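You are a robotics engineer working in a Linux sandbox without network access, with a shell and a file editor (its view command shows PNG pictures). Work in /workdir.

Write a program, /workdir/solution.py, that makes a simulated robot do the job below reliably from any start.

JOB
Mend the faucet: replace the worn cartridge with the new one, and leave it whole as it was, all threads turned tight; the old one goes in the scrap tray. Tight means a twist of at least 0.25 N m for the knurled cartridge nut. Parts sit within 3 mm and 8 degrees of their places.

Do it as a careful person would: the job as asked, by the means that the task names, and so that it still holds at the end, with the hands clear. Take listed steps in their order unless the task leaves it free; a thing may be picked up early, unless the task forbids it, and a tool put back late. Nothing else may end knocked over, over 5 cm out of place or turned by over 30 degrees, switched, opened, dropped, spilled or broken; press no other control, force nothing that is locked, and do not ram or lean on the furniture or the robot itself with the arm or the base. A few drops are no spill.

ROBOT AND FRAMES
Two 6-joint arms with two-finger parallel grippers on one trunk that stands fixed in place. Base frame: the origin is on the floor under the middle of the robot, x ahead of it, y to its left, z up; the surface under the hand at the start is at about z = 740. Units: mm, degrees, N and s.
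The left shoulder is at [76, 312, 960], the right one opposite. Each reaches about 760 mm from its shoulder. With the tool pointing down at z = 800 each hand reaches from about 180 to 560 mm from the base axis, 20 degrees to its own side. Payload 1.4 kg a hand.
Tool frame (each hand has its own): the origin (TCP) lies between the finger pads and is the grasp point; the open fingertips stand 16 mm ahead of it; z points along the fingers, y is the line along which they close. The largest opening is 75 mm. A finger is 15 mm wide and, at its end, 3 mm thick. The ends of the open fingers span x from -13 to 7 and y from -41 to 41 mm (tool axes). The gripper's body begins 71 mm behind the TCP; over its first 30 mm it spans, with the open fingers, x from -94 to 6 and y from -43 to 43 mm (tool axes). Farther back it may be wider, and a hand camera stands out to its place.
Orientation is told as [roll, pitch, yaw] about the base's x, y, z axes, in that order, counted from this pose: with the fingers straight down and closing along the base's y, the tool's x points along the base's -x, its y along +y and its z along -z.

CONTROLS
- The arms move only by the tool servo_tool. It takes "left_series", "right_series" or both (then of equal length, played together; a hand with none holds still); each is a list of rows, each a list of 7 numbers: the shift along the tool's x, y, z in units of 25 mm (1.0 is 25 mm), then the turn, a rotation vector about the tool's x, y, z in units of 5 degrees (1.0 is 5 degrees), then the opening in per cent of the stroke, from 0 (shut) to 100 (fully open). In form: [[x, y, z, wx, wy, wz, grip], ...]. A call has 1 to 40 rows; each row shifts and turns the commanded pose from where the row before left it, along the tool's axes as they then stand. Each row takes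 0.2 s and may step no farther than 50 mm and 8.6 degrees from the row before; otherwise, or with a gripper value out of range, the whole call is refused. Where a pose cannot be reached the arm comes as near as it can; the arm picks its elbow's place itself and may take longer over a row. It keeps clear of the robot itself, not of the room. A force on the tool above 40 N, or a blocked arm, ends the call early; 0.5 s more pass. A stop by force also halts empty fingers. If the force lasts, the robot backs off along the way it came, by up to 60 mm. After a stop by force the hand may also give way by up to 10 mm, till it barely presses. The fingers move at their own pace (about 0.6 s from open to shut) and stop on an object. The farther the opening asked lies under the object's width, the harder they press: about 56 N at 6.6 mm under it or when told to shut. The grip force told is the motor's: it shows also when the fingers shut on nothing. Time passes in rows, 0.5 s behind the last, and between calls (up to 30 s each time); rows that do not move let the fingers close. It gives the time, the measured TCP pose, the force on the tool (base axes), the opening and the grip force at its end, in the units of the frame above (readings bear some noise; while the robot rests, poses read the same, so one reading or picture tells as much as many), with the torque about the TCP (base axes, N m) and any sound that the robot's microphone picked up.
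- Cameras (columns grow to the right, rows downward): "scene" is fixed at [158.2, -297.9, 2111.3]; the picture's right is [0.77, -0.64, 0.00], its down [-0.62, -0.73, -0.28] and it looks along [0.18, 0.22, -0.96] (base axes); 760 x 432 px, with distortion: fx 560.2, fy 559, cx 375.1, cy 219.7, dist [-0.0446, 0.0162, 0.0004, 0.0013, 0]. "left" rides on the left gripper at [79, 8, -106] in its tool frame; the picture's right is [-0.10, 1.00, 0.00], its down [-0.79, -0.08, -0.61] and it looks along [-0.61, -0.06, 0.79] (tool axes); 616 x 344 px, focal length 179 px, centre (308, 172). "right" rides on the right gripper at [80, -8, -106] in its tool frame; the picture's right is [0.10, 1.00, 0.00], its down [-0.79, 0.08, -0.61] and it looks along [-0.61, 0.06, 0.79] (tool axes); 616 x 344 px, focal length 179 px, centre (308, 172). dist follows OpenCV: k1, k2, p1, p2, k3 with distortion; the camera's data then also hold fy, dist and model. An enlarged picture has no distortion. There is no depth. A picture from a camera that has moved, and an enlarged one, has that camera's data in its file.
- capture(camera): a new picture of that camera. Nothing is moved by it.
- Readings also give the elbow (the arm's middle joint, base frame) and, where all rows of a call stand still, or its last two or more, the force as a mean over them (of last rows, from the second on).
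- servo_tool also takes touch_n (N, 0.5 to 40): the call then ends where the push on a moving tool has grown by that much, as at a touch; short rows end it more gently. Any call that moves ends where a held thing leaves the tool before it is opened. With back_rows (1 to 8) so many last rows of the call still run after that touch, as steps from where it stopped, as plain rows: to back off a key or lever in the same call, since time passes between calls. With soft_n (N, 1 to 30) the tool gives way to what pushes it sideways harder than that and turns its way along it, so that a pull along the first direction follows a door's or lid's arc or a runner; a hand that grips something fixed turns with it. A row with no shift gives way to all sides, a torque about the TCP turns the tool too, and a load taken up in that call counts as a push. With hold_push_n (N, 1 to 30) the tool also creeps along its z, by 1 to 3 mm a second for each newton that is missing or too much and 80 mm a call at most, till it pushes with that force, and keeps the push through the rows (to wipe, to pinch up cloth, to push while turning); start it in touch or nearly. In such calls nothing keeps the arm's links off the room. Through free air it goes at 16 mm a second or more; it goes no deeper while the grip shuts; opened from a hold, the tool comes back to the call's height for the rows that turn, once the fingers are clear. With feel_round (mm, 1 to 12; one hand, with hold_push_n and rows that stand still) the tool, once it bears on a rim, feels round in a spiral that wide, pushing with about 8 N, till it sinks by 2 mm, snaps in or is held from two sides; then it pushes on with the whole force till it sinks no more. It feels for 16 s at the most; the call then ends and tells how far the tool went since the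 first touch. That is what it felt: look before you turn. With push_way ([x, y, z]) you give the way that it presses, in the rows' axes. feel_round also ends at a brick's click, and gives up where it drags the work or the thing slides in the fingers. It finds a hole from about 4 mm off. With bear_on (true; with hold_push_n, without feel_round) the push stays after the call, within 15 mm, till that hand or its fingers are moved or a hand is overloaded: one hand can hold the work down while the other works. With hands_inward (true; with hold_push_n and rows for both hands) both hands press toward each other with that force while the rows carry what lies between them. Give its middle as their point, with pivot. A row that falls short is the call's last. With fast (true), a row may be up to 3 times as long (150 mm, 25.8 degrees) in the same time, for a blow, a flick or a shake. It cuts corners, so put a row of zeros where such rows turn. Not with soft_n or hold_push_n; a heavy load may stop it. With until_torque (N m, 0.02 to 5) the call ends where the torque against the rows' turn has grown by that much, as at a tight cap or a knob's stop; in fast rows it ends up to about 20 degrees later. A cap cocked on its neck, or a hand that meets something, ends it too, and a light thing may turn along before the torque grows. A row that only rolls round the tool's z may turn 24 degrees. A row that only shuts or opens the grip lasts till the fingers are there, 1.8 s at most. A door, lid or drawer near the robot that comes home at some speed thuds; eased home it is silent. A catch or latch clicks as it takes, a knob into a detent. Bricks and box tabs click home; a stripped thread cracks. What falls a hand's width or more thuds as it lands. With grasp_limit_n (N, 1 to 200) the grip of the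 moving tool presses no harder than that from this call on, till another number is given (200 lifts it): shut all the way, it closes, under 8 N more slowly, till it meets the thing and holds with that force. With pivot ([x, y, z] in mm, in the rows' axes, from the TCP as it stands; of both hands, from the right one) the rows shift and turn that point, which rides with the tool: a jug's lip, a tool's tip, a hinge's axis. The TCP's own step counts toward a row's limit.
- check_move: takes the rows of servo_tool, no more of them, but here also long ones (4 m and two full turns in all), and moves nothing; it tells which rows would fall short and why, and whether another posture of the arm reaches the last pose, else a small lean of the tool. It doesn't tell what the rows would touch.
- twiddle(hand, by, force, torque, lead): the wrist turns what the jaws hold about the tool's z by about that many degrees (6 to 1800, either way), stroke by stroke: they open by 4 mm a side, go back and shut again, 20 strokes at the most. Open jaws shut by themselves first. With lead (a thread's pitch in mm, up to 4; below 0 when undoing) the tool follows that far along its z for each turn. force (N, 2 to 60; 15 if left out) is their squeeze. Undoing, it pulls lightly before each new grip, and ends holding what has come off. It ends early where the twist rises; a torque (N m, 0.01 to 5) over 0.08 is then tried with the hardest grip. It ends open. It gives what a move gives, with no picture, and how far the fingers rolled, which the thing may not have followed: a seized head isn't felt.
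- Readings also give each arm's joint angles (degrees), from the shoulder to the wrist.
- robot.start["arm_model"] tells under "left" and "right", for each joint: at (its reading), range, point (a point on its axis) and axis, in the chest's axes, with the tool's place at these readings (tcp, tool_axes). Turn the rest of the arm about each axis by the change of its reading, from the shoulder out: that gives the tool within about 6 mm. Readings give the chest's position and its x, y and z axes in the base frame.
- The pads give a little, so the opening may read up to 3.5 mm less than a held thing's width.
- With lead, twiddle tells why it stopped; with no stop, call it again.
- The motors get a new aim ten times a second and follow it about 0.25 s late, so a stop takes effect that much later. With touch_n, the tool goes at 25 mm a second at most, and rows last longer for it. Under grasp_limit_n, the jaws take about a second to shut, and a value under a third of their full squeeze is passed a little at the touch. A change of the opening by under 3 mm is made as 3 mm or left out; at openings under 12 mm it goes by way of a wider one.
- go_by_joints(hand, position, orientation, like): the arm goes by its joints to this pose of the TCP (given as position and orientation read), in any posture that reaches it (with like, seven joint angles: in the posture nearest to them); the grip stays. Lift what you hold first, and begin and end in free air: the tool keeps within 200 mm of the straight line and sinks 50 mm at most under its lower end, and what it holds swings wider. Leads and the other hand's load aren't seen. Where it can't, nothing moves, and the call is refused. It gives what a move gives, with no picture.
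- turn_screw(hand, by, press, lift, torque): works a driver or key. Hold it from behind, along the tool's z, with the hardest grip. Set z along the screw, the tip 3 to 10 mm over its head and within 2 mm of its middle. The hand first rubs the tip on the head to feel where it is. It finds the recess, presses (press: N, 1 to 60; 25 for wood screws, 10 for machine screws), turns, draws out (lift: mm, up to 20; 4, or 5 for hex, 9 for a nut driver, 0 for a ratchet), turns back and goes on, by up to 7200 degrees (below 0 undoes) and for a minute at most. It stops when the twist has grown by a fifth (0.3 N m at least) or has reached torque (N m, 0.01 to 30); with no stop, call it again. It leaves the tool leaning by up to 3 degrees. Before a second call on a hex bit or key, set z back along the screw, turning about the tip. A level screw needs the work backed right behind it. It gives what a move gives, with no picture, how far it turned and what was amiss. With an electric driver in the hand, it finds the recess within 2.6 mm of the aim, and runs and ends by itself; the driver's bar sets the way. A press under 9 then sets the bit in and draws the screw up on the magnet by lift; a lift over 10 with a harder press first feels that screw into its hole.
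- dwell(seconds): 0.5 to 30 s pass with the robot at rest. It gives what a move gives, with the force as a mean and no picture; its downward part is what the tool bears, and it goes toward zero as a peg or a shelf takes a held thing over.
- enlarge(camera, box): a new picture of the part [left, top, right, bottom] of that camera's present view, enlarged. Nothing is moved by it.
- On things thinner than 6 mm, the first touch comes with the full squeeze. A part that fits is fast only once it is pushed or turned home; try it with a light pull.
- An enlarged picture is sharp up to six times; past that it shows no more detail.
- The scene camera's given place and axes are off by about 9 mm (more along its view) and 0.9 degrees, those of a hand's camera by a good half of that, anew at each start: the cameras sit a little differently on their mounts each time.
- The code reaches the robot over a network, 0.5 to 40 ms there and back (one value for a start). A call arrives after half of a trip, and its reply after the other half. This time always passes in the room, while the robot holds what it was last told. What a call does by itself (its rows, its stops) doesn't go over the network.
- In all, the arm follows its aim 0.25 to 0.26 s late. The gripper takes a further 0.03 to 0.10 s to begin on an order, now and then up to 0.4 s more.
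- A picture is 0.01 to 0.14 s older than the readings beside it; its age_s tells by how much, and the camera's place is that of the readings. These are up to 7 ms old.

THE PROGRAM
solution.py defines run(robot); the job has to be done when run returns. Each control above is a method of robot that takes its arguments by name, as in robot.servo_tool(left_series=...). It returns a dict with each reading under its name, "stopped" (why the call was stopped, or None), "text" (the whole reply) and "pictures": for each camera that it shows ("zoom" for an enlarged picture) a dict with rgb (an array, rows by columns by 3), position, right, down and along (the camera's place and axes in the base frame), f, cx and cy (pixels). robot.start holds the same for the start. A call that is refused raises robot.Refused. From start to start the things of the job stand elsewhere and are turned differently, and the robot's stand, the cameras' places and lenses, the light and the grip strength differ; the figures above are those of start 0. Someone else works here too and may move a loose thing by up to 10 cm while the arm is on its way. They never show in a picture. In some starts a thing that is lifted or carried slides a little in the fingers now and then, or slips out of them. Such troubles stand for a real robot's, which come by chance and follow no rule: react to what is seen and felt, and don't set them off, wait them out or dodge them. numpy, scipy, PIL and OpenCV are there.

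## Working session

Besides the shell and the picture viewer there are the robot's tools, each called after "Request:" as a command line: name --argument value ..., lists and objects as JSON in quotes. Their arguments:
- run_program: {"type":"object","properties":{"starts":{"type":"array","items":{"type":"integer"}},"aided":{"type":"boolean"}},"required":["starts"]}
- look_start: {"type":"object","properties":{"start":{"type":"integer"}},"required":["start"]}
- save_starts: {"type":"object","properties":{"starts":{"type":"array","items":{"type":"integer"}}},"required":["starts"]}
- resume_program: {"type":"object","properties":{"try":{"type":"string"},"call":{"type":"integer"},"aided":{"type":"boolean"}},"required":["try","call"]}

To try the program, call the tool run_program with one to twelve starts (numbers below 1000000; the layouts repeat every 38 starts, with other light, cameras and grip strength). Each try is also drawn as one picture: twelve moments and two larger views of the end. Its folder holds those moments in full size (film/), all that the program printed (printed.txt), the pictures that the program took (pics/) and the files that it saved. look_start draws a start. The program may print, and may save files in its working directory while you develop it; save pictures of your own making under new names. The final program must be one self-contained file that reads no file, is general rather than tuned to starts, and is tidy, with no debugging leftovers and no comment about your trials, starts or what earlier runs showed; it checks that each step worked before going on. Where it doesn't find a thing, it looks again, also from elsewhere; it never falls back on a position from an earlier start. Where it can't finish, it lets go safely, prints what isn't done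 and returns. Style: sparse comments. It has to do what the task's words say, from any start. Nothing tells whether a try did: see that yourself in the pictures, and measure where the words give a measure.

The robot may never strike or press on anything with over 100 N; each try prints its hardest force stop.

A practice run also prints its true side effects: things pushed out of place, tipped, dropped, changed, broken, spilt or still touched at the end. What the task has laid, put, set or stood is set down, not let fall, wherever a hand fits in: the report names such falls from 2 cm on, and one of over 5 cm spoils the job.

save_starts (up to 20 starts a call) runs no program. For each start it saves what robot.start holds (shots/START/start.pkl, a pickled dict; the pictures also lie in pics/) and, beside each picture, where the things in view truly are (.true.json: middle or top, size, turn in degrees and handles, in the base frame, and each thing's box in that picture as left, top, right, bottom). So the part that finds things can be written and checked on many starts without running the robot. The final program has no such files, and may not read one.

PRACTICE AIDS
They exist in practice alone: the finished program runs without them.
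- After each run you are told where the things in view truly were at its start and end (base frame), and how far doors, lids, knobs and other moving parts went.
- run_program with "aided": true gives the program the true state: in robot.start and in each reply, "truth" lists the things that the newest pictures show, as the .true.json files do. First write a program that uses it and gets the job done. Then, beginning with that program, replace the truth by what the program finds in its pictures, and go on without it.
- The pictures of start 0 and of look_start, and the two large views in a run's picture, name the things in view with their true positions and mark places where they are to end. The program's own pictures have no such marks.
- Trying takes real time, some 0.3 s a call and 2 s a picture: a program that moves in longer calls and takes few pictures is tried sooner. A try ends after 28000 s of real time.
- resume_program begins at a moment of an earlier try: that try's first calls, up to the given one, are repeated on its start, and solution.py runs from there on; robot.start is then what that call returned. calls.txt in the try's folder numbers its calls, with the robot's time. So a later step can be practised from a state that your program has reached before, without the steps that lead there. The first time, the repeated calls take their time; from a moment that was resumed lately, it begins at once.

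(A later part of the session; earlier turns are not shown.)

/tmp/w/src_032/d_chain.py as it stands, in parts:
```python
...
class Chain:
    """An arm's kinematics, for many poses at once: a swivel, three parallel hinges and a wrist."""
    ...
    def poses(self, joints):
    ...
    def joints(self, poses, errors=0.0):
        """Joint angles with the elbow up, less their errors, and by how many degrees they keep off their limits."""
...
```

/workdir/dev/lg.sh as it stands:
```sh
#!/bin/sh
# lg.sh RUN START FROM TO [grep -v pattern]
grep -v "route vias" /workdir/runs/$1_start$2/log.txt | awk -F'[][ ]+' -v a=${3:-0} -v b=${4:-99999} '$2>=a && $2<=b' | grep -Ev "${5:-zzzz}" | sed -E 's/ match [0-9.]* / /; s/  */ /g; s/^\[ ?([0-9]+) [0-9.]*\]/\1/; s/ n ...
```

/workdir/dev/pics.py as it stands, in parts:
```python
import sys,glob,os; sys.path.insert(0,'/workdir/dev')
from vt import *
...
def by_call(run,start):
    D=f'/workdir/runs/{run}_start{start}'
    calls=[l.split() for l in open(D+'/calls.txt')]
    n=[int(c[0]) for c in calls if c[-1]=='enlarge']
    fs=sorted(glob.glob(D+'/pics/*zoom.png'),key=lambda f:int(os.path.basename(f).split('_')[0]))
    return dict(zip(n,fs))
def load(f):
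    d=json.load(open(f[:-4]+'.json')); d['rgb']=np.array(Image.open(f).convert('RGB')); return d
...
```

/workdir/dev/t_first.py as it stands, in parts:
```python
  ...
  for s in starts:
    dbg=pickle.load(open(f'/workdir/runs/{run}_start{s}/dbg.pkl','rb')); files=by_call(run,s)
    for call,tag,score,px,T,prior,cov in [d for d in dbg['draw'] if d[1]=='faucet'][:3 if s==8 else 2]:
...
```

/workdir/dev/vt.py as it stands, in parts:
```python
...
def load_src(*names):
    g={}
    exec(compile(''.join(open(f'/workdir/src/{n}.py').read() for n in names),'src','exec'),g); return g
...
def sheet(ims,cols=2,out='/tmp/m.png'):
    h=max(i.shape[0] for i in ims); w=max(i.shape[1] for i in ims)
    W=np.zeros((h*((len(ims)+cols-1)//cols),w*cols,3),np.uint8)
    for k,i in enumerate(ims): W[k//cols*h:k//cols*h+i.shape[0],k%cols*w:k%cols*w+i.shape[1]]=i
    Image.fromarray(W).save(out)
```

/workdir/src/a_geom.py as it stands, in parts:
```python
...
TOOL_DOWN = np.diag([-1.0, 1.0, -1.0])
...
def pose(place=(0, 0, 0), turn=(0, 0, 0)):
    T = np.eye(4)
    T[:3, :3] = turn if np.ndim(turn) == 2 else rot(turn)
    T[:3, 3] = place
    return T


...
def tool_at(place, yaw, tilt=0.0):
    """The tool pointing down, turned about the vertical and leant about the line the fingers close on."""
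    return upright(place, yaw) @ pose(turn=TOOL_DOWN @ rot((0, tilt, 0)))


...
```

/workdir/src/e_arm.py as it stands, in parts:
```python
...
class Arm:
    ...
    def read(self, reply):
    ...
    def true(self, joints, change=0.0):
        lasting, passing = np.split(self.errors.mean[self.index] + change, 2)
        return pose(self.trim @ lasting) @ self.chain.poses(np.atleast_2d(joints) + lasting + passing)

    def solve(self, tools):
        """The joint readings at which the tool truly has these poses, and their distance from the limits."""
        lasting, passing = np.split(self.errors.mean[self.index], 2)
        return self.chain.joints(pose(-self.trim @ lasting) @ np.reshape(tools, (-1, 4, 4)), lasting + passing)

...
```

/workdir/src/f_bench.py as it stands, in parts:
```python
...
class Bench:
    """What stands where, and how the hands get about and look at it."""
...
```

```bash
cd /workdir && cat > dev/clut.py <<'E'
import sys; sys.path.insert(0,'/workdir/dev')
from pics import *
ims=[]
for item in sys.argv[1:]:
    run,s=item.split(':'); c=pickle.load(open(f'/workdir/runs/{run}_start{s}/dbg.pkl','rb'))['clutter']-740
    m=by_call(run,s); f=[m[k] for k in sorted(m)][2]
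    im=load(f)['rgb']; ims.append(cv2.resize(im,(616,350)))
    h=np.where(c>36,100+c/2,np.where(c>2,90,np.where(c>0,40,0))).astype(np.uint8)[::-1,::-1]
    h=cv2.cvtColor(cv2.resize(h,(560,350),interpolation=cv2.INTER_NEAREST),cv2.COLOR_GRAY2RGB); cv2.putText(h,s,(4,14),0,0.5,(255,255,0)); ims.append(h)
sheet(ims,2)
E
python3 dev/clut.py 039:43 039:51 039:49; W=170 dev/lg.sh 039 49 0 20;  python3 - <<'E'
import pickle,numpy as np
np.set_printoptions(precision=1,suppress=True,linewidth=200)
d=pickle.load(open('/workdir/runs/039_start49/dbg.pkl','rb'))
for m in d['moves'][-12:]: print(m['call'],m['start'],m['path'][-1],m['end'],len(m['path']),m['stopped'])
E
```

```text
0 ===== find the faucet, the new cartridge and the tray
4 find_camera left 0.76
8 find_camera right 0.80
11 travel l (485,241.2,940.6 y-15 t15) err [-0.8 1.09 1.73]
13 sight l faucet True n4 score 0.56 -> (528.8,224.2,740 y-3.1 t0) 
13 find faucet flat True base False
13 survey shift [11.31 -8.33 0. ] tray (500,70,740 y0 t0) new (520,-79,740 y-71.6 t0)
13 ===== take the lever off
13 plan lever left (528.6,220.6,879.8 y86.9 t9) stops False
16 travel l (528.6,220.6,906.3 y86.9 t9) err [ 0.86 0.14 -0.38]
17 sight l faucet True 0.67 -> (527.4,226.8,740 y-1.5 t0) 
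17 sight l lever True 0.75 -> (527.5,227.1,860.9 y-1.3 t2.7) TRUE [525, 266] foot 858 y0 t3
20 sight l faucet True 0.64 -> (527.4,227.1,740 y-1.6 t0) 
20 sight l lever True 0.74 -> (527.5,227.4,861.1 y-1.4 t3) TRUE [525, 266] foot 858 y0 t3
 [ 0.22 0.6 0.43 0.97 0.35 0.19]] errors [-0.01 -0.04 -0.01 5.93 -0.9 4.28] [0. 0. 0. 0. 0. 0.]
76 [ 4.5 40.7 64.9 68.  91.1 90.2] [-38.2  24.2 107.9  42.2  90.9  47.5] [-38.1  23.9 107.8  42.3  90.8  47.4] 15 False
78 [-38.1  23.9 107.8  42.3  90.8  47.4] [-38.2  24.  107.7  42.7  90.5  47.5] [-38.1  24.  107.7  42.8  90.7  47.5] 1 False
79 [-38.1  24.  107.7  42.8  90.7  47.5] [-38.2  33.1 113.1  28.2  90.5  47.5] [-38.4  32.7 113.5  28.   90.7  47.4] 10 False
80 [-38.4  32.7 113.5  28.   90.7  47.4] [-38.2  35.4 113.7  25.3  90.5  47.5] [-38.1  34.3 113.7  26.3  90.5  47.4] 8 False
83 [-38.2  34.1 113.5  26.6  90.5  47.4] [-38.1  24.  107.9  42.3  90.5  47.4] [-37.9  23.9 107.8  42.4  90.6  47.6] 8 False
87 [-37.9  23.9 107.8  42.4  90.6  47.6] [ 9.3 57.5 35.  81.4 90.9  0. ] [ 8.9 57.3 34.8 74.2 90.7 -0.2] 22 False
90 [ 8.9 57.4 34.7 73.8 90.7 -0.3] [ 9.3 57.7 35.  81.4 90.9  0. ] [ 9.2 58.2 34.5 74.9 90.8 -0. ] 4 False
93 [ 9.2 58.1 34.5 74.4 90.9 -0.1] [ 9.3 57.7 35.  81.4 90.9  0. ] [ 9.3 57.  35.9 75.  90.7  0.1] 4 False
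96 [ 9.2 57.4 36.  74.7 90.8 -0.1] [ 9.3 57.7 35.  81.4 90.9  0. ] [ 9.4 58.  34.3 74.6 90.9  0.1] 3 False
99 [ 9.3 57.8 33.6 73.4 91.  -0.1] [ 9.3 57.7 35.  81.4 90.9  0. ] [ 9.2 57.5 35.5 75.5 90.7  0. ] 4 False
102 [ 9.2 57.6 34.8 74.6 90.9 -0.1] [ 9.3 57.7 35.  81.4 90.9  0. ] [ 9.4 57.6 35.3 74.9 90.7  0.1] 4 False
104 [ 9.3 57.8 35.4 74.  90.9 -0.1] [-29.4   3.3  93.2  83.4  90.  -29.4] [-29.5   3.2  92.5  84.4  90.1 -29.6] 14 False
```

View /tmp/m.png

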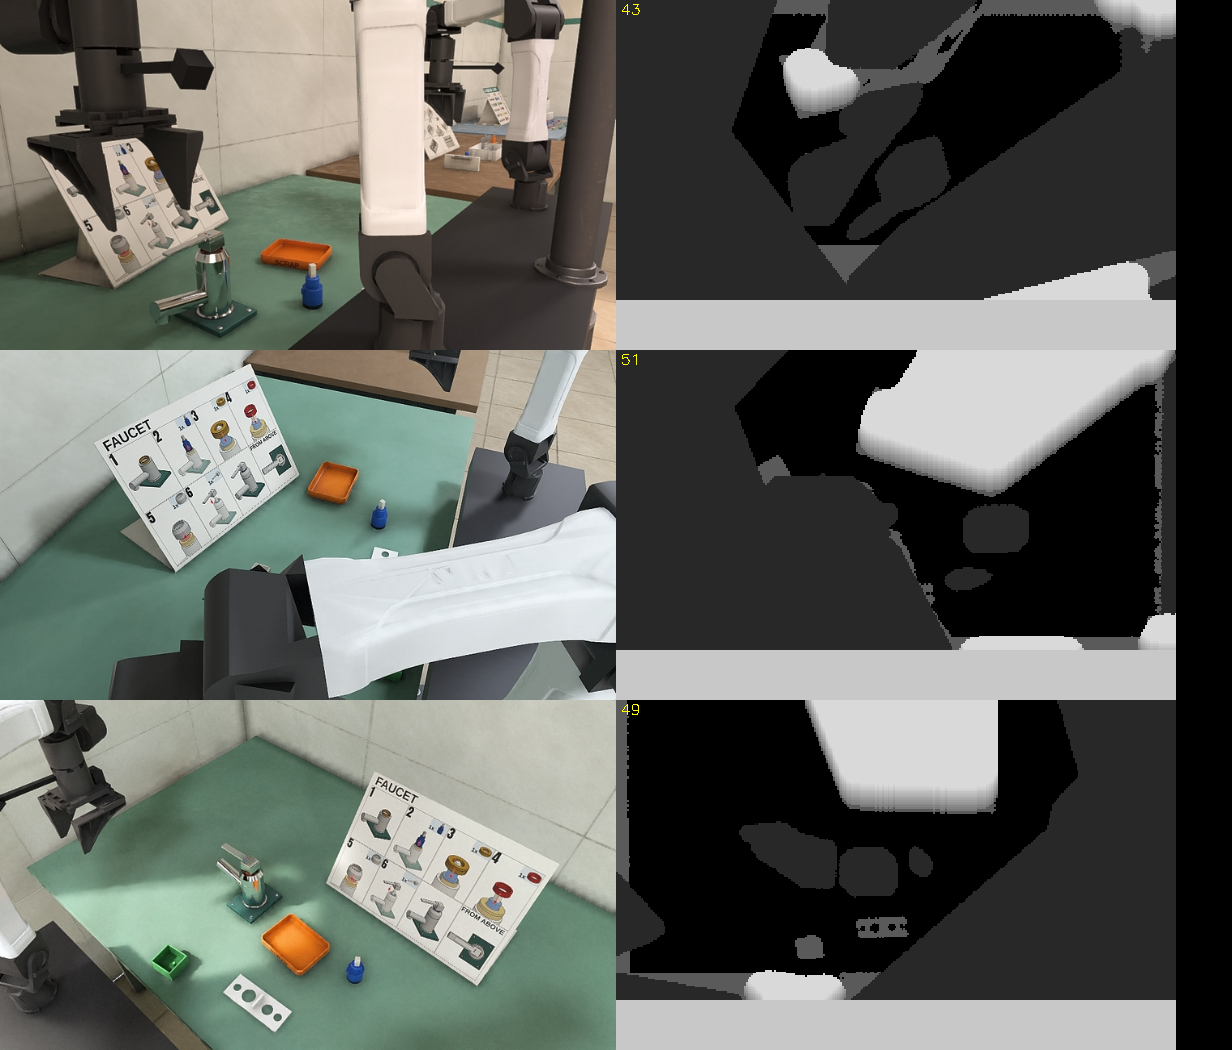

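```bash
cd /workdir && sed -n 84,92p runs/039_start49/calls.txt; python3 - <<'E'
import pickle
s=pickle.load(open('/workdir/shots/11/start.pkl','rb'))
print(s['arm_model']['left'])
E
cat > solution.py <<'E'
def run(robot):
    s = robot.start
    print(s['text'][:1500])
    for k in ('left_joint angles', 'left_wrist_force', 'left_torque', 'left_position', 'left_orientation'): print(k, s[k])
    print(robot.check_move(left_series=[[0,0,0,0,1,0,93]])['text'][:600])
    print(robot.check_move(left_series=[[0,0,0,0,-1,0,93]])['text'][:600])
    for w in (1, 1, -1, -1, -1, -1):
        r = robot.servo_tool(left_series=[[0,0,0,0,w*0.6,0,93]])
        print(w, r['left_joint angles'], r['left_wrist_force'], r['left_torque'], r['stopped'], r['text'][:80].replace('\n',' | '))
    robot.capture(camera='scene')
E
```

```text
84 121.6 s enlarge
85 123.0 s servo_tool
86 123.8 s go_by_joints
87 128.9 s servo_tool
88 129.9 s servo_tool
89 130.7 s go_by_joints
90 132.1 s servo_tool
91 133.0 s servo_tool
92 133.8 s go_by_joints
{'at': [9.78, 5.62, 0.01, 91.18, 83.2, 89.41, 9.73], 'range': [[-148.0, 173.0], [-88.0, 118.0], [0.0, 0.0], [2.0, 175.0], [-88.0, 88.0], [2.0, 178.0], [-118.0, 118.0]], 'point': [[60.0, 300.0, -40.9], [79.7, 296.6, 0.0], [79.7, 296.6, 0.0], [105.2, 292.2, 262.7], [351.9, 249.7, 293.3], [390.9, 243.0, 219.3], [351.9, 249.3, 184.0]], 'axis': [[0.0, 0.0, -1.0], [0.1698, 0.9855, 0.0], [0.0, 0.0, 0.0], [0.1698, 0.9855, 0.0], [0.1698, 0.9855, 0.0], [0.9855, -0.1698, 0.0], [0.0018, 0.0102, 0.9999]], 'slides': [False, False, False, False, False, False, False], 'tcp': [307.6, 248.0, 53.1], 'tool_axes': [[-1.0, 0.0008, 0.0018], [0.0008, 0.9999, -0.0102], [-0.0018, -0.0102, -0.9999]]}
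```

Request:
resume_program --try "039_start49" --call 87 --aided true

```text
start 49: the program ran to its end; ended at 134 s after 9 calls; force stops 0; side effects: none; picture: runs/040_start49/film.png
truly, at the start (base frame, mm): new cartridge middle [518.0, -75.0, 778.0], turned -143.0 degrees; heat limit ring middle [525.0, 230.0, 848.0], turned -180.0 degrees; faucet lever middle [525.0, 266.0, 872.0], turned -180.0 degrees; faucet dome middle [525.0, 230.0, 842.0], turned -180.0 degrees; worn cartridge middle [525.0, 231.0, 840.0], turned -180.0 degrees; scrap tray top [493.0, 70.0, 744.0], turned -94.0 degrees; bleach cup middle [280.0, 240.0, 756.0], turned -82.0 degrees; cup cover middle [340.0, 40.0, 749.0], turned -86.0 degrees; scrap tray middle [493.0, 70.0, 751.0], turned -94.0 degrees; leaflet middle [772.0, -79.0, 873.0], turned -92.0 degrees
truly, at the end (base frame, mm): new cartridge middle [518.0, -75.0, 778.0], turned -143.0 degrees; heat limit ring middle [359.0, 477.0, 745.0], turned 180.0 degrees; faucet lever middle [398.0, 355.0, 752.0], turned -179.0 degrees; knurled cartridge nut middle [525.0, 230.0, 835.0], turned -180.0 degrees; faucet dome middle [479.0, 478.0, 756.0], turned -149.0 degrees; worn cartridge middle [525.0, 231.0, 840.0], turned -180.0 degrees; scrap tray top [493.0, 70.0, 744.0], turned -94.0 degrees; scrap tray middle [493.0, 70.0, 751.0], turned -94.0 degrees; bleach cup middle [280.0, 240.0, 756.0], turned -82.0 degrees; cup cover middle [340.0, 40.0, 749.0], turned -86.0 degrees; leaflet middle [772.0, -79.0, 873.0], turned -92.0 degrees
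time_s: 128.9
left_position: [557.6, 223.8, 910.1]
left_orientation: [0.7, -13.7, -9.1]
left_wrist_force: [-6.9, 1.6, -3.5]
left_torque: [-0.1, -0.54, 0.02]
left_grip_width: 69.5
left_gripper_force: 0.1
left_joint angles: [8.9, 57.3, 0.0, 34.7, 74.3, 90.6, -0.2]
left_elbow: [299.1, 262.0, 1103.0]
right_position: [265.4, -442.5, 1020.4]
right_orientation: [-0.7, -1.0, 0.2]
right_wrist_force: [1.2, -0.6, 0.3]
right_torque: [-0.03, -0.02, -0.05]
right_grip_width: 75.0
right_gripper_force: 0.1
right_joint angles: [-29.7, 2.7, 0.0, 92.4, 83.6, 90.1, -29.9]
right_elbow: [88.0, -316.1, 1224.0]
left joints allow a turn about the tool's z of: [120.0, -120.0]
chest position: [0.0, -0.1, 960.1]
chest axes: [[1.0, 0.0, 0.0], [0.0, 1.0, 0.0], [0.0, 0.0, 1.0]]
left_joint angles [8.9, 57.3, 0.0, 34.7, 74.3, 90.6, -0.2]
left_wrist_force [-6.9, 1.6, -3.5]
left_torque [-0.1, -0.54, 0.02]
left_position [557.6, 223.8, 910.1]
left_orientation [0.7, -13.7, -9.1]
left hand would fall short: row 1 (row 1: joint 4 at its end (1 is at the shoulder); short by 2.0 mm and 3.0 degrees; no clear posture reaches the last pose from here; it does with the tool turned by [9.0, -12.0, 0.0] degrees about the base axes)
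every row is in reach
1 [8.9, 61.0, 0.0, 27.3, 71.7, 90.6, -0.2] [-11.1, 3.0, -5.3] [-0.19, -1.2, -0.06] None time_s: 129.7 | left_position: [588.9, 218.7, 914.7] | left_orientation: [0.7, -20.1
1 [8.9, 62.1, 0.0, 27.3, 68.6, 90.6, -0.2] [-10.1, 2.5, -6.4] [-0.29, -1.49, 0.01] None time_s: 130.5 | left_position: [600.5, 217.5, 906.9] | left_orientation: [0.7, -22.0
-1 [9.0, 56.1, 0.0, 39.6, 71.5, 90.8, -0.1] [6.6, 0.3, 0.3] [-0.08, -0.46, -0.04] None time_s: 131.3 | left_position: [553.5, 224.2, 898.0] | left_orientation: [0.8, -12.8
-1 [9.0, 51.5, 0.0, 49.7, 70.9, 90.8, -0.2] [10.4, -0.9, 0.6] [-0.02, 0.09, -0.02] None time_s: 132.2 | left_position: [522.5, 229.0, 890.9] | left_orientation: [0.8, -7.8,
-1 [9.0, 46.2, 0.0, 56.3, 64.3, 90.8, -0.3] [7.0, -1.1, 1.7] [-0.02, 0.05, 0.03] None time_s: 133.0 | left_position: [529.1, 228.2, 904.1] | left_orientation: [0.9, -13.1
-1 [9.0, 42.9, 0.0, 63.1, 58.2, 90.8, -0.3] [7.1, -1.8, 2.3] [0.08, 0.07, -0.01] None time_s: 133.7 | left_position: [529.5, 228.5, 900.1] | left_orientation: [0.9, -15.8
```

```bash
cd /workdir && ls runs/040_start49/pics runs/040_start49/film; python3 - <<'E'
import sys; sys.path.insert(0,'/workdir/dev')
from vt import *
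fs=sorted(glob.glob('/workdir/runs/040_start49/film/*.png'))
print([Image.open(f).size for f in fs])
sheet([np.array(Image.open(f).convert('RGB')) for f in (fs[0],fs[2])],2)
E
```

```text
runs/040_start49/film:
00_0s.png
01_13s.png
02_24s.png
03_37s.png
04_49s.png
05_63s.png
06_75s.png
07_87s.png
08_99s.png
09_112s.png
10_129s.png
11_134s.png

runs/040_start49/pics:
117_scene.json
117_scene.png
[(640, 400), (640, 400), (640, 400), (640, 400), (640, 400), (640, 400), (640, 400), (640, 400), (640, 400), (640, 400), (640, 400), (640, 400)]
```

View /tmp/m.png

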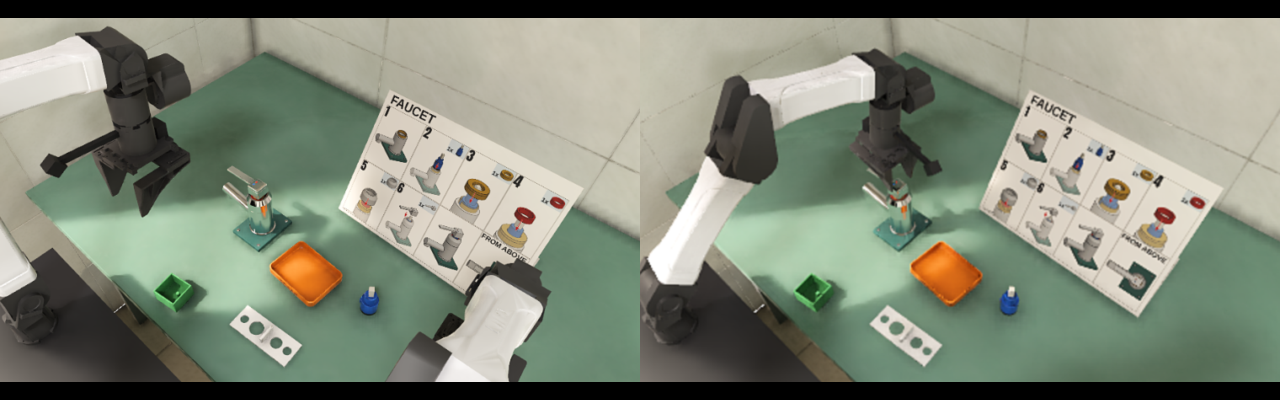

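```bash
cd /workdir && python3 - <<'E'
import sys; sys.path.insert(0,'/workdir/dev')
from vt import *
fs=sorted(glob.glob('/workdir/runs/040_start49/film/*.png'))
sheet([cv2.resize(np.array(Image.open(f).convert('RGB'))[10:270,20:380],None,fx=1.7,fy=1.7,interpolation=cv2.INTER_CUBIC) for f in (fs[10],fs[11])],2)
import pickle,glob
# the highest wrist pitch readings reached, by roll, in all runs
for d in sorted(glob.glob('/workdir/runs/03[69]_start*')):
    D=pickle.load(open(d+'/dbg.pkl','rb')); M=[m for m in D['moves'] if m['side']=='left' and m['free']]
    e=open(d+'/log.txt').read().strip().split('errors')[-1]
    top=sorted(M,key=lambda m:-m['path'][-1][3])
    print(d[-7:],e[20:45],[(round(m['path'][-1][3]),round(m['end'][3]),round(m['end'][5])) for m in top if abs(m['end'][5])<25][:4])
E
```

```text
start12  0.29  0.91 -1.35] [ 0.01 [(72, 72, 0), (72, 72, -2), (72, 72, 0), (71, 72, -2)]
start18  1.43 -0.85 -1.29] [0. 0. [(74, 74, 0), (74, 73, 0), (74, 74, 0), (73, 74, 0)]
_start3  1.39 -0.5  -1.04] [ 0.04 [(78, 78, 0), (78, 78, 0), (77, 77, 1), (77, 77, 0)]
_start8 -4.73  1.26  6.59] [ 0.   [(80, 80, -1), (80, 80, -1), (79, 79, -1), (79, 79, -1)]
start38  2.63  1.98 -1.22] [ 0.02 [(72, 72, -2), (72, 72, -2), (72, 71, -2), (72, 72, -1)]
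start39  3.53 -1.91 -1.04] [0. 0. [(64, 64, -24), (62, 62, -2), (62, 62, 0), (62, 62, -1)]
start40  1.3  -0.96  2.25] [-0.04 [(77, 76, 0), (77, 76, -1), (77, 77, -1), (76, 76, -1)]
start42 -0.53  2.04  0.14] [ 0.02 [(66, 66, -1), (66, 66, -1), (66, 66, -1), (66, 66, -1)]
start43  0.18  0.02 -1.85] [0. 0. [(50, 50, 24), (49, 48, 24), (49, 49, 25), (37, 38, 24)]
start45  2.78  1.23  3.1 ] [-0.   [(75, 75, 0), (75, 74, 0), (75, 76, 1), (74, 74, 0)]
start49  5.93 -0.9   4.28] [0. 0. [(81, 75, 0), (81, 76, 0), (81, 75, 0), (81, 75, 0)]
start51  0.08  0.48  1.34] [0. 0. [(61, 61, -9), (58, 59, -23), (57, 56, -16), (56, 56, -17)]
start53  1.62 -1.61 -1.94] [0. 0. [(66, 65, 5), (65, 65, 2), (65, 65, 2), (65, 65, -1)]
start54  1.9   0.9  -2.69] [-0.07 [(73, 72, 0), (73, 73, 0), (72, 72, 0), (72, 72, 0)]
start55  3.25  2.54  2.43] [0. 0. [(71, 71, -1), (70, 70, -1), (70, 71, -1), (70, 70, -1)]
start57 -2.01 -1.69 -3.4 ] [ 0.05 [(73, 72, -1), (73, 73, -1), (73, 73, -1), (73, 73, -1)]
```

View /tmp/m.png

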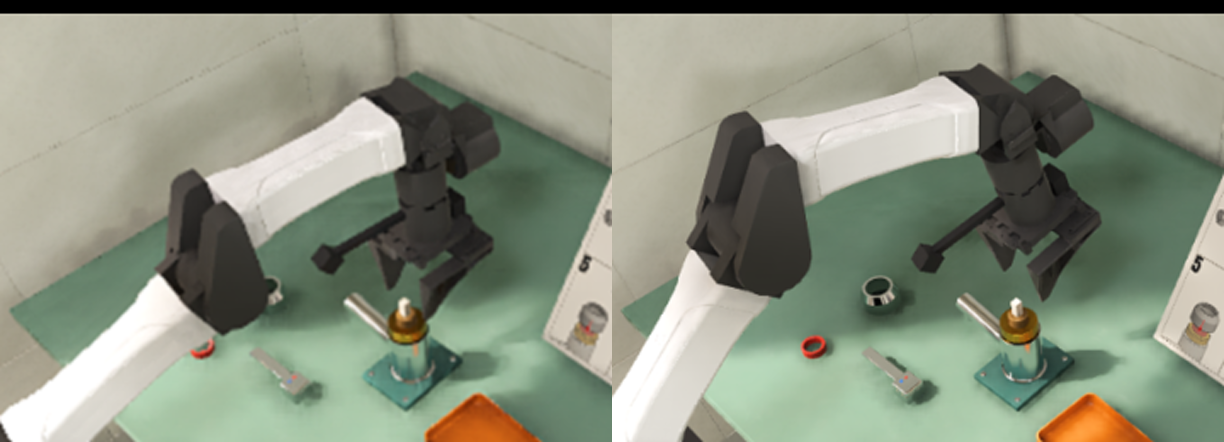

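```bash
cd /workdir && cat src/a_geom.py src/b_vision.py src/c_parts.py src/d_chain.py > solution.py && cat >> solution.py <<'E'
def run(robot):
    import pickle
    np.set_printoptions(precision=1, suppress=True, linewidth=200)
    s = pickle.load(open('/workdir/shots/11/start.pkl', 'rb')) if 'arm_model' not in robot.start else robot.start
    ch = Chain(s['arm_model']['left'], pose(s['chest position'], np.transpose(s['chest axes'])))
    for q in [(-20, 45, 35, 70, 90, 0), (-20, 45, 35, 78, 90, 0), (-20, 45, 35, 85, 90, 0), (-20, 45, 35, 85, 90, 40), (-20, 20, 70, 85, 90, 0),
              (-20, 57, 35, 70, 90, 0), (-20, 57, 35, 76, 90, 0), (-20, 57, 35, 82, 90, 0), (-20, 45, 35, 78, 90, 0), (9, 45, 35, 82, 90, 0), (9, 57, 35, 82, 90, 0)]:
        T = ch.poses(np.array([q], float))[0]
        try:
            r = robot.go_by_joints(hand='left', position=T[:3, 3].tolist(), orientation=Rotation.from_matrix(T[:3, :3] @ TOOL_DOWN).as_euler('xyz', degrees=True).tolist(), like=np.insert(q, 2, 0).tolist())
            print(q, T[:3, 3], r['left_joint angles'], r['left_wrist_force'], r['left_torque'], r['stopped'])
        except robot.Refused as e: print(q, T[:3, 3], e)
E
```

```text
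(no output)
```

Request:
resume_program --try "039_start49" --call 87 --aided true

```text
start 49: the program ran to its end; ended at 139 s after 11 calls; force stops 0; side effects: none; picture: runs/041_start49/film.png
truly, at the start (base frame, mm): new cartridge middle [518.0, -75.0, 778.0], turned -143.0 degrees; heat limit ring middle [525.0, 230.0, 848.0], turned -180.0 degrees; faucet lever middle [525.0, 266.0, 872.0], turned -180.0 degrees; faucet dome middle [525.0, 230.0, 842.0], turned -180.0 degrees; worn cartridge middle [525.0, 231.0, 840.0], turned -180.0 degrees; scrap tray top [493.0, 70.0, 744.0], turned -94.0 degrees; bleach cup middle [280.0, 240.0, 756.0], turned -82.0 degrees; cup cover middle [340.0, 40.0, 749.0], turned -86.0 degrees; scrap tray middle [493.0, 70.0, 751.0], turned -94.0 degrees; leaflet middle [772.0, -79.0, 873.0], turned -92.0 degrees
truly, at the end (base frame, mm): new cartridge middle [518.0, -75.0, 778.0], turned -143.0 degrees; heat limit ring middle [359.0, 477.0, 745.0], turned 180.0 degrees; faucet lever middle [398.0, 355.0, 752.0], turned -179.0 degrees; knurled cartridge nut middle [525.0, 230.0, 835.0], turned -180.0 degrees; faucet dome middle [479.0, 478.0, 756.0], turned -149.0 degrees; worn cartridge middle [525.0, 231.0, 840.0], turned -180.0 degrees; scrap tray top [493.0, 70.0, 744.0], turned -94.0 degrees; scrap tray middle [493.0, 70.0, 751.0], turned -94.0 degrees; bleach cup middle [280.0, 240.0, 756.0], turned -82.0 degrees; cup cover middle [340.0, 40.0, 749.0], turned -86.0 degrees; leaflet middle [772.0, -79.0, 873.0], turned -92.0 degrees
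(-20, 45, 35, 70, 90, 0) [ 548.2  477.6 1018.2] [-20.7, 45.6, 0.0, 34.8, 69.8, 90.0, -0.9] [5.7, 4.7, 2.2] [0.06, -0.01, -0.07] None
(-20, 45, 35, 78, 90, 0) [ 517.3  466.4 1009. ] [-20.0, 45.3, 0.0, 36.0, 76.2, 90.1, -0.2] [-0.7, 0.3, -1.5] [0.01, -0.12, -0.02] None
(-20, 45, 35, 85, 90, 0) [ 489.6  456.3 1004.8] [-20.2, 45.3, 0.0, 35.4, 77.0, 90.1, -0.1] [7.8, 3.3, 1.1] [0.23, -0.54, 0.01] None
(-20, 45, 35, 85, 90, 40) [ 508.6  433.1 1007.5] [-19.9, 44.9, 0.0, 35.0, 76.4, 90.1, 39.4] [-5.3, -1.1, -4.1] [0.26, -0.66, -0.03] None
(-20, 20, 70, 85, 90, 0) [ 372.3  413.6 1024.9] [-20.1, 21.5, 0.0, 69.0, 81.5, 90.0, 0.2] [4.5, 1.5, 1.0] [0.12, -0.29, 0.05] None
(-20, 57, 35, 70, 90, 0) [549.3 478.  913.1] [-20.1, 56.1, 0.0, 35.3, 69.6, 90.0, -0.1] [-9.8, -4.1, -1.3] [0.08, -0.04, -0.02] None
(-20, 57, 35, 76, 90, 0) [525.3 469.3 911. ] [-20.2, 55.9, 0.0, 36.9, 74.0, 90.1, 0.0] [-7.2, -2.7, -2.6] [0.01, -0.05, -0.02] None
(-20, 57, 35, 82, 90, 0) [501.3 460.6 911.6] [-20.2, 56.4, 0.0, 35.7, 73.9, 90.0, 0.0] [-11.6, -4.3, -4.5] [0.28, -0.69, 0.03] None
(-20, 45, 35, 78, 90, 0) [ 517.3  466.4 1009. ] [-20.0, 44.7, 0.0, 34.2, 75.7, 90.1, 0.0] [-5.3, -0.7, -1.5] [0.09, -0.2, -0.02] None
(9, 45, 35, 82, 90, 0) [ 524.1  226.4 1006.2] [9.5, 45.9, 0.0, 33.8, 76.8, 90.0, 0.7] [-2.1, -1.1, -1.7] [-0.11, -0.45, 0.01] None
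(9, 57, 35, 82, 90, 0) [523.9 226.5 911.6] [9.0, 56.9, 0.0, 35.1, 74.7, 89.7, 0.2] [-10.3, 1.1, -4.9] [-0.08, -0.6, -0.02] None
```

```bash
cd /workdir && python3 - <<'E'
import sys; sys.path.insert(0,'/workdir/dev')
from vt import *
g=load_src('a_geom','b_vision','c_parts','d_chain','e_arm','f_bench'); globals().update({k:v for k,v in g.items() if k[0]!='_'})
class R: start=pickle.load(open('/workdir/shots/11/start.pkl','rb'))
b=Bench(R); arm=b.arms[0]; b.errors.mean[:6]=[-0.01,-0.04,-0.01,5.93,-0.9,4.28]
for q in [(-20.2,45.3,35.4,77,90.1,-.1),(-19.9,44.9,35,76.4,90.1,39.4),(-20.1,21.5,69,81.5,90,.2),(-20.2,56.4,35.7,73.9,90,0),(9.5,45.9,33.8,76.8,90,.7),(9,56.9,35.1,74.7,89.7,.2),(8.9,61,27.3,71.7,90.6,0),(8.9,62.1,27.3,68.6,90.6,0),(9,56.1,39.6,71.5,90.8,0),(-29.5,3.2,92.5,84.4,90.1,-29.6),(9,51.5,49.7,70.9,90.8,0)]:
    p,s=arm.chain.joints(arm.true(np.array(q,float))); print(q,p[0],s)
print(arm.chain.straight, arm.chain.range)
E
```

```text
(-20.2, 45.3, 35.4, 77, 90.1, -0.1) [-19.72  57.77  13.77  92.03  89.34   4.65] [-10.]
(-19.9, 44.9, 35, 76.4, 90.1, 39.4) [-19.43  57.19  13.77  91.21  89.35  44.13] [-10.]
(-20.1, 21.5, 69, 81.5, 90, 0.2) [-19.51  27.93  60.67  89.27  89.12   5.08] [-1.27]
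(-20.2, 56.4, 35.7, 73.9, 90, 0) [-19.75  68.58  13.77  89.52  89.16   4.73] [-10.]
(9.5, 45.9, 33.8, 76.8, 90, 0.7) [ 8.45 57.52 13.77 91.1  88.79  3.99] [-10.]
(9, 56.9, 35.1, 74.7, 89.7, 0.2) [ 8.05 68.74 13.77 90.09 88.68  3.54] [-10.]
(8.9, 61, 27.3, 71.7, 90.6, 0) [ 7.98 69.   13.77 83.11 89.48  3.39] [-10.]
(8.9, 62.1, 27.3, 68.6, 90.6, 0) [ 7.99 70.06 13.77 80.05 89.45  3.41] [-10.]
(9, 56.1, 39.6, 71.5, 90.8, 0) [ 8.05 70.09 13.77 89.22 89.79  3.34] [-10.]
(-29.5, 3.2, 92.5, 84.4, 90.1, -29.6) [-27.96   8.36  87.78  89.81  89.04 -23.77] [-1.81]
(9, 51.5, 49.7, 70.9, 90.8, 0) [ 8.01 63.27 28.44 86.27 89.87  3.31] [0.76]
13.77474837720608 [[-148.    173.  ]
 [ -88.    118.  ]
 [  23.77  175.  ]
 [ -88.     88.  ]
 [   2.    178.  ]
 [-118.    118.  ]]
```

```bash
cd /workdir && python3 - <<'E'
import sys; sys.path.insert(0,'/workdir/dev')
from vt import *
g=load_src('a_geom','b_vision','c_parts','d_chain','e_arm','f_bench'); globals().update({k:v for k,v in g.items() if k[0]!='_'})
class R: start=pickle.load(open('/workdir/shots/11/start.pkl','rb'))
b=Bench(R); arm=b.arms[0]
for p,yaw,t in [((265,440,1015),0,0),((265,440,1000),0,-10),((290,430,990),0,-10),((290,430,990),0,-15),((320,160,990),0,-10),((300,-80,990),0,-10),((300,-80,990),0,-20),((300,-80,990),-20,-15),((280,-60,990),-30,-15),((280,-60,990),-20,-15)]:
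    T=tool_at(p,yaw,t); q,s=arm.solve(T); e=T@arm.camera
    print(p,yaw,t,q[0],s,e[:3,3])
E
```

```text
(265, 440, 1015) 0 0 [-29.34   3.35  93.18  83.47  90.   -29.35] [4.53] [ 185.01  447.68 1121.55]
(265, 440, 1000) 0 -10 [-32.53  -4.76 103.63  72.67  84.64 -32.14] [15.33] [ 167.73  447.68 1091.04]
(290, 430, 990) 0 -10 [-28.    -1.41 102.77  69.8   85.33 -27.64] [18.2] [ 192.73  437.68 1081.04]
(290, 430, 990) 0 -15 [-29.53  -5.45 106.65  65.67  82.67 -28.69] [22.33] [ 185.16  437.68 1072.21]
(320, 160, 990) 0 -10 [27.02  5.36 95.75 69.96 94.53 26.66] [18.04] [ 222.73  167.68 1081.04]
(300, -80, 990) 0 -10 [56.19 49.09 30.77 94.53 98.3  55.77] [-6.53] [ 202.73  -72.32 1081.04]
(300, -80, 990) 0 -20 [ 59.42  38.68  49.44  81.39 107.13  57.83] [6.61] [ 188.4   -72.32 1062.76]
(300, -80, 990) -20 -15 [57.76 40.9  45.59 81.54 99.12 36.8 ] [5.82] [ 204.11  -36.92 1072.21]
(280, -60, 990) -30 -15 [58.6  31.25 61.46 74.05 97.12 27.77] [13.41] [ 193.05   -0.93 1072.21]
(280, -60, 990) -20 -15 [58.61 31.8  60.51 75.86 99.3  37.64] [12.14] [ 184.11  -16.92 1072.21]
```

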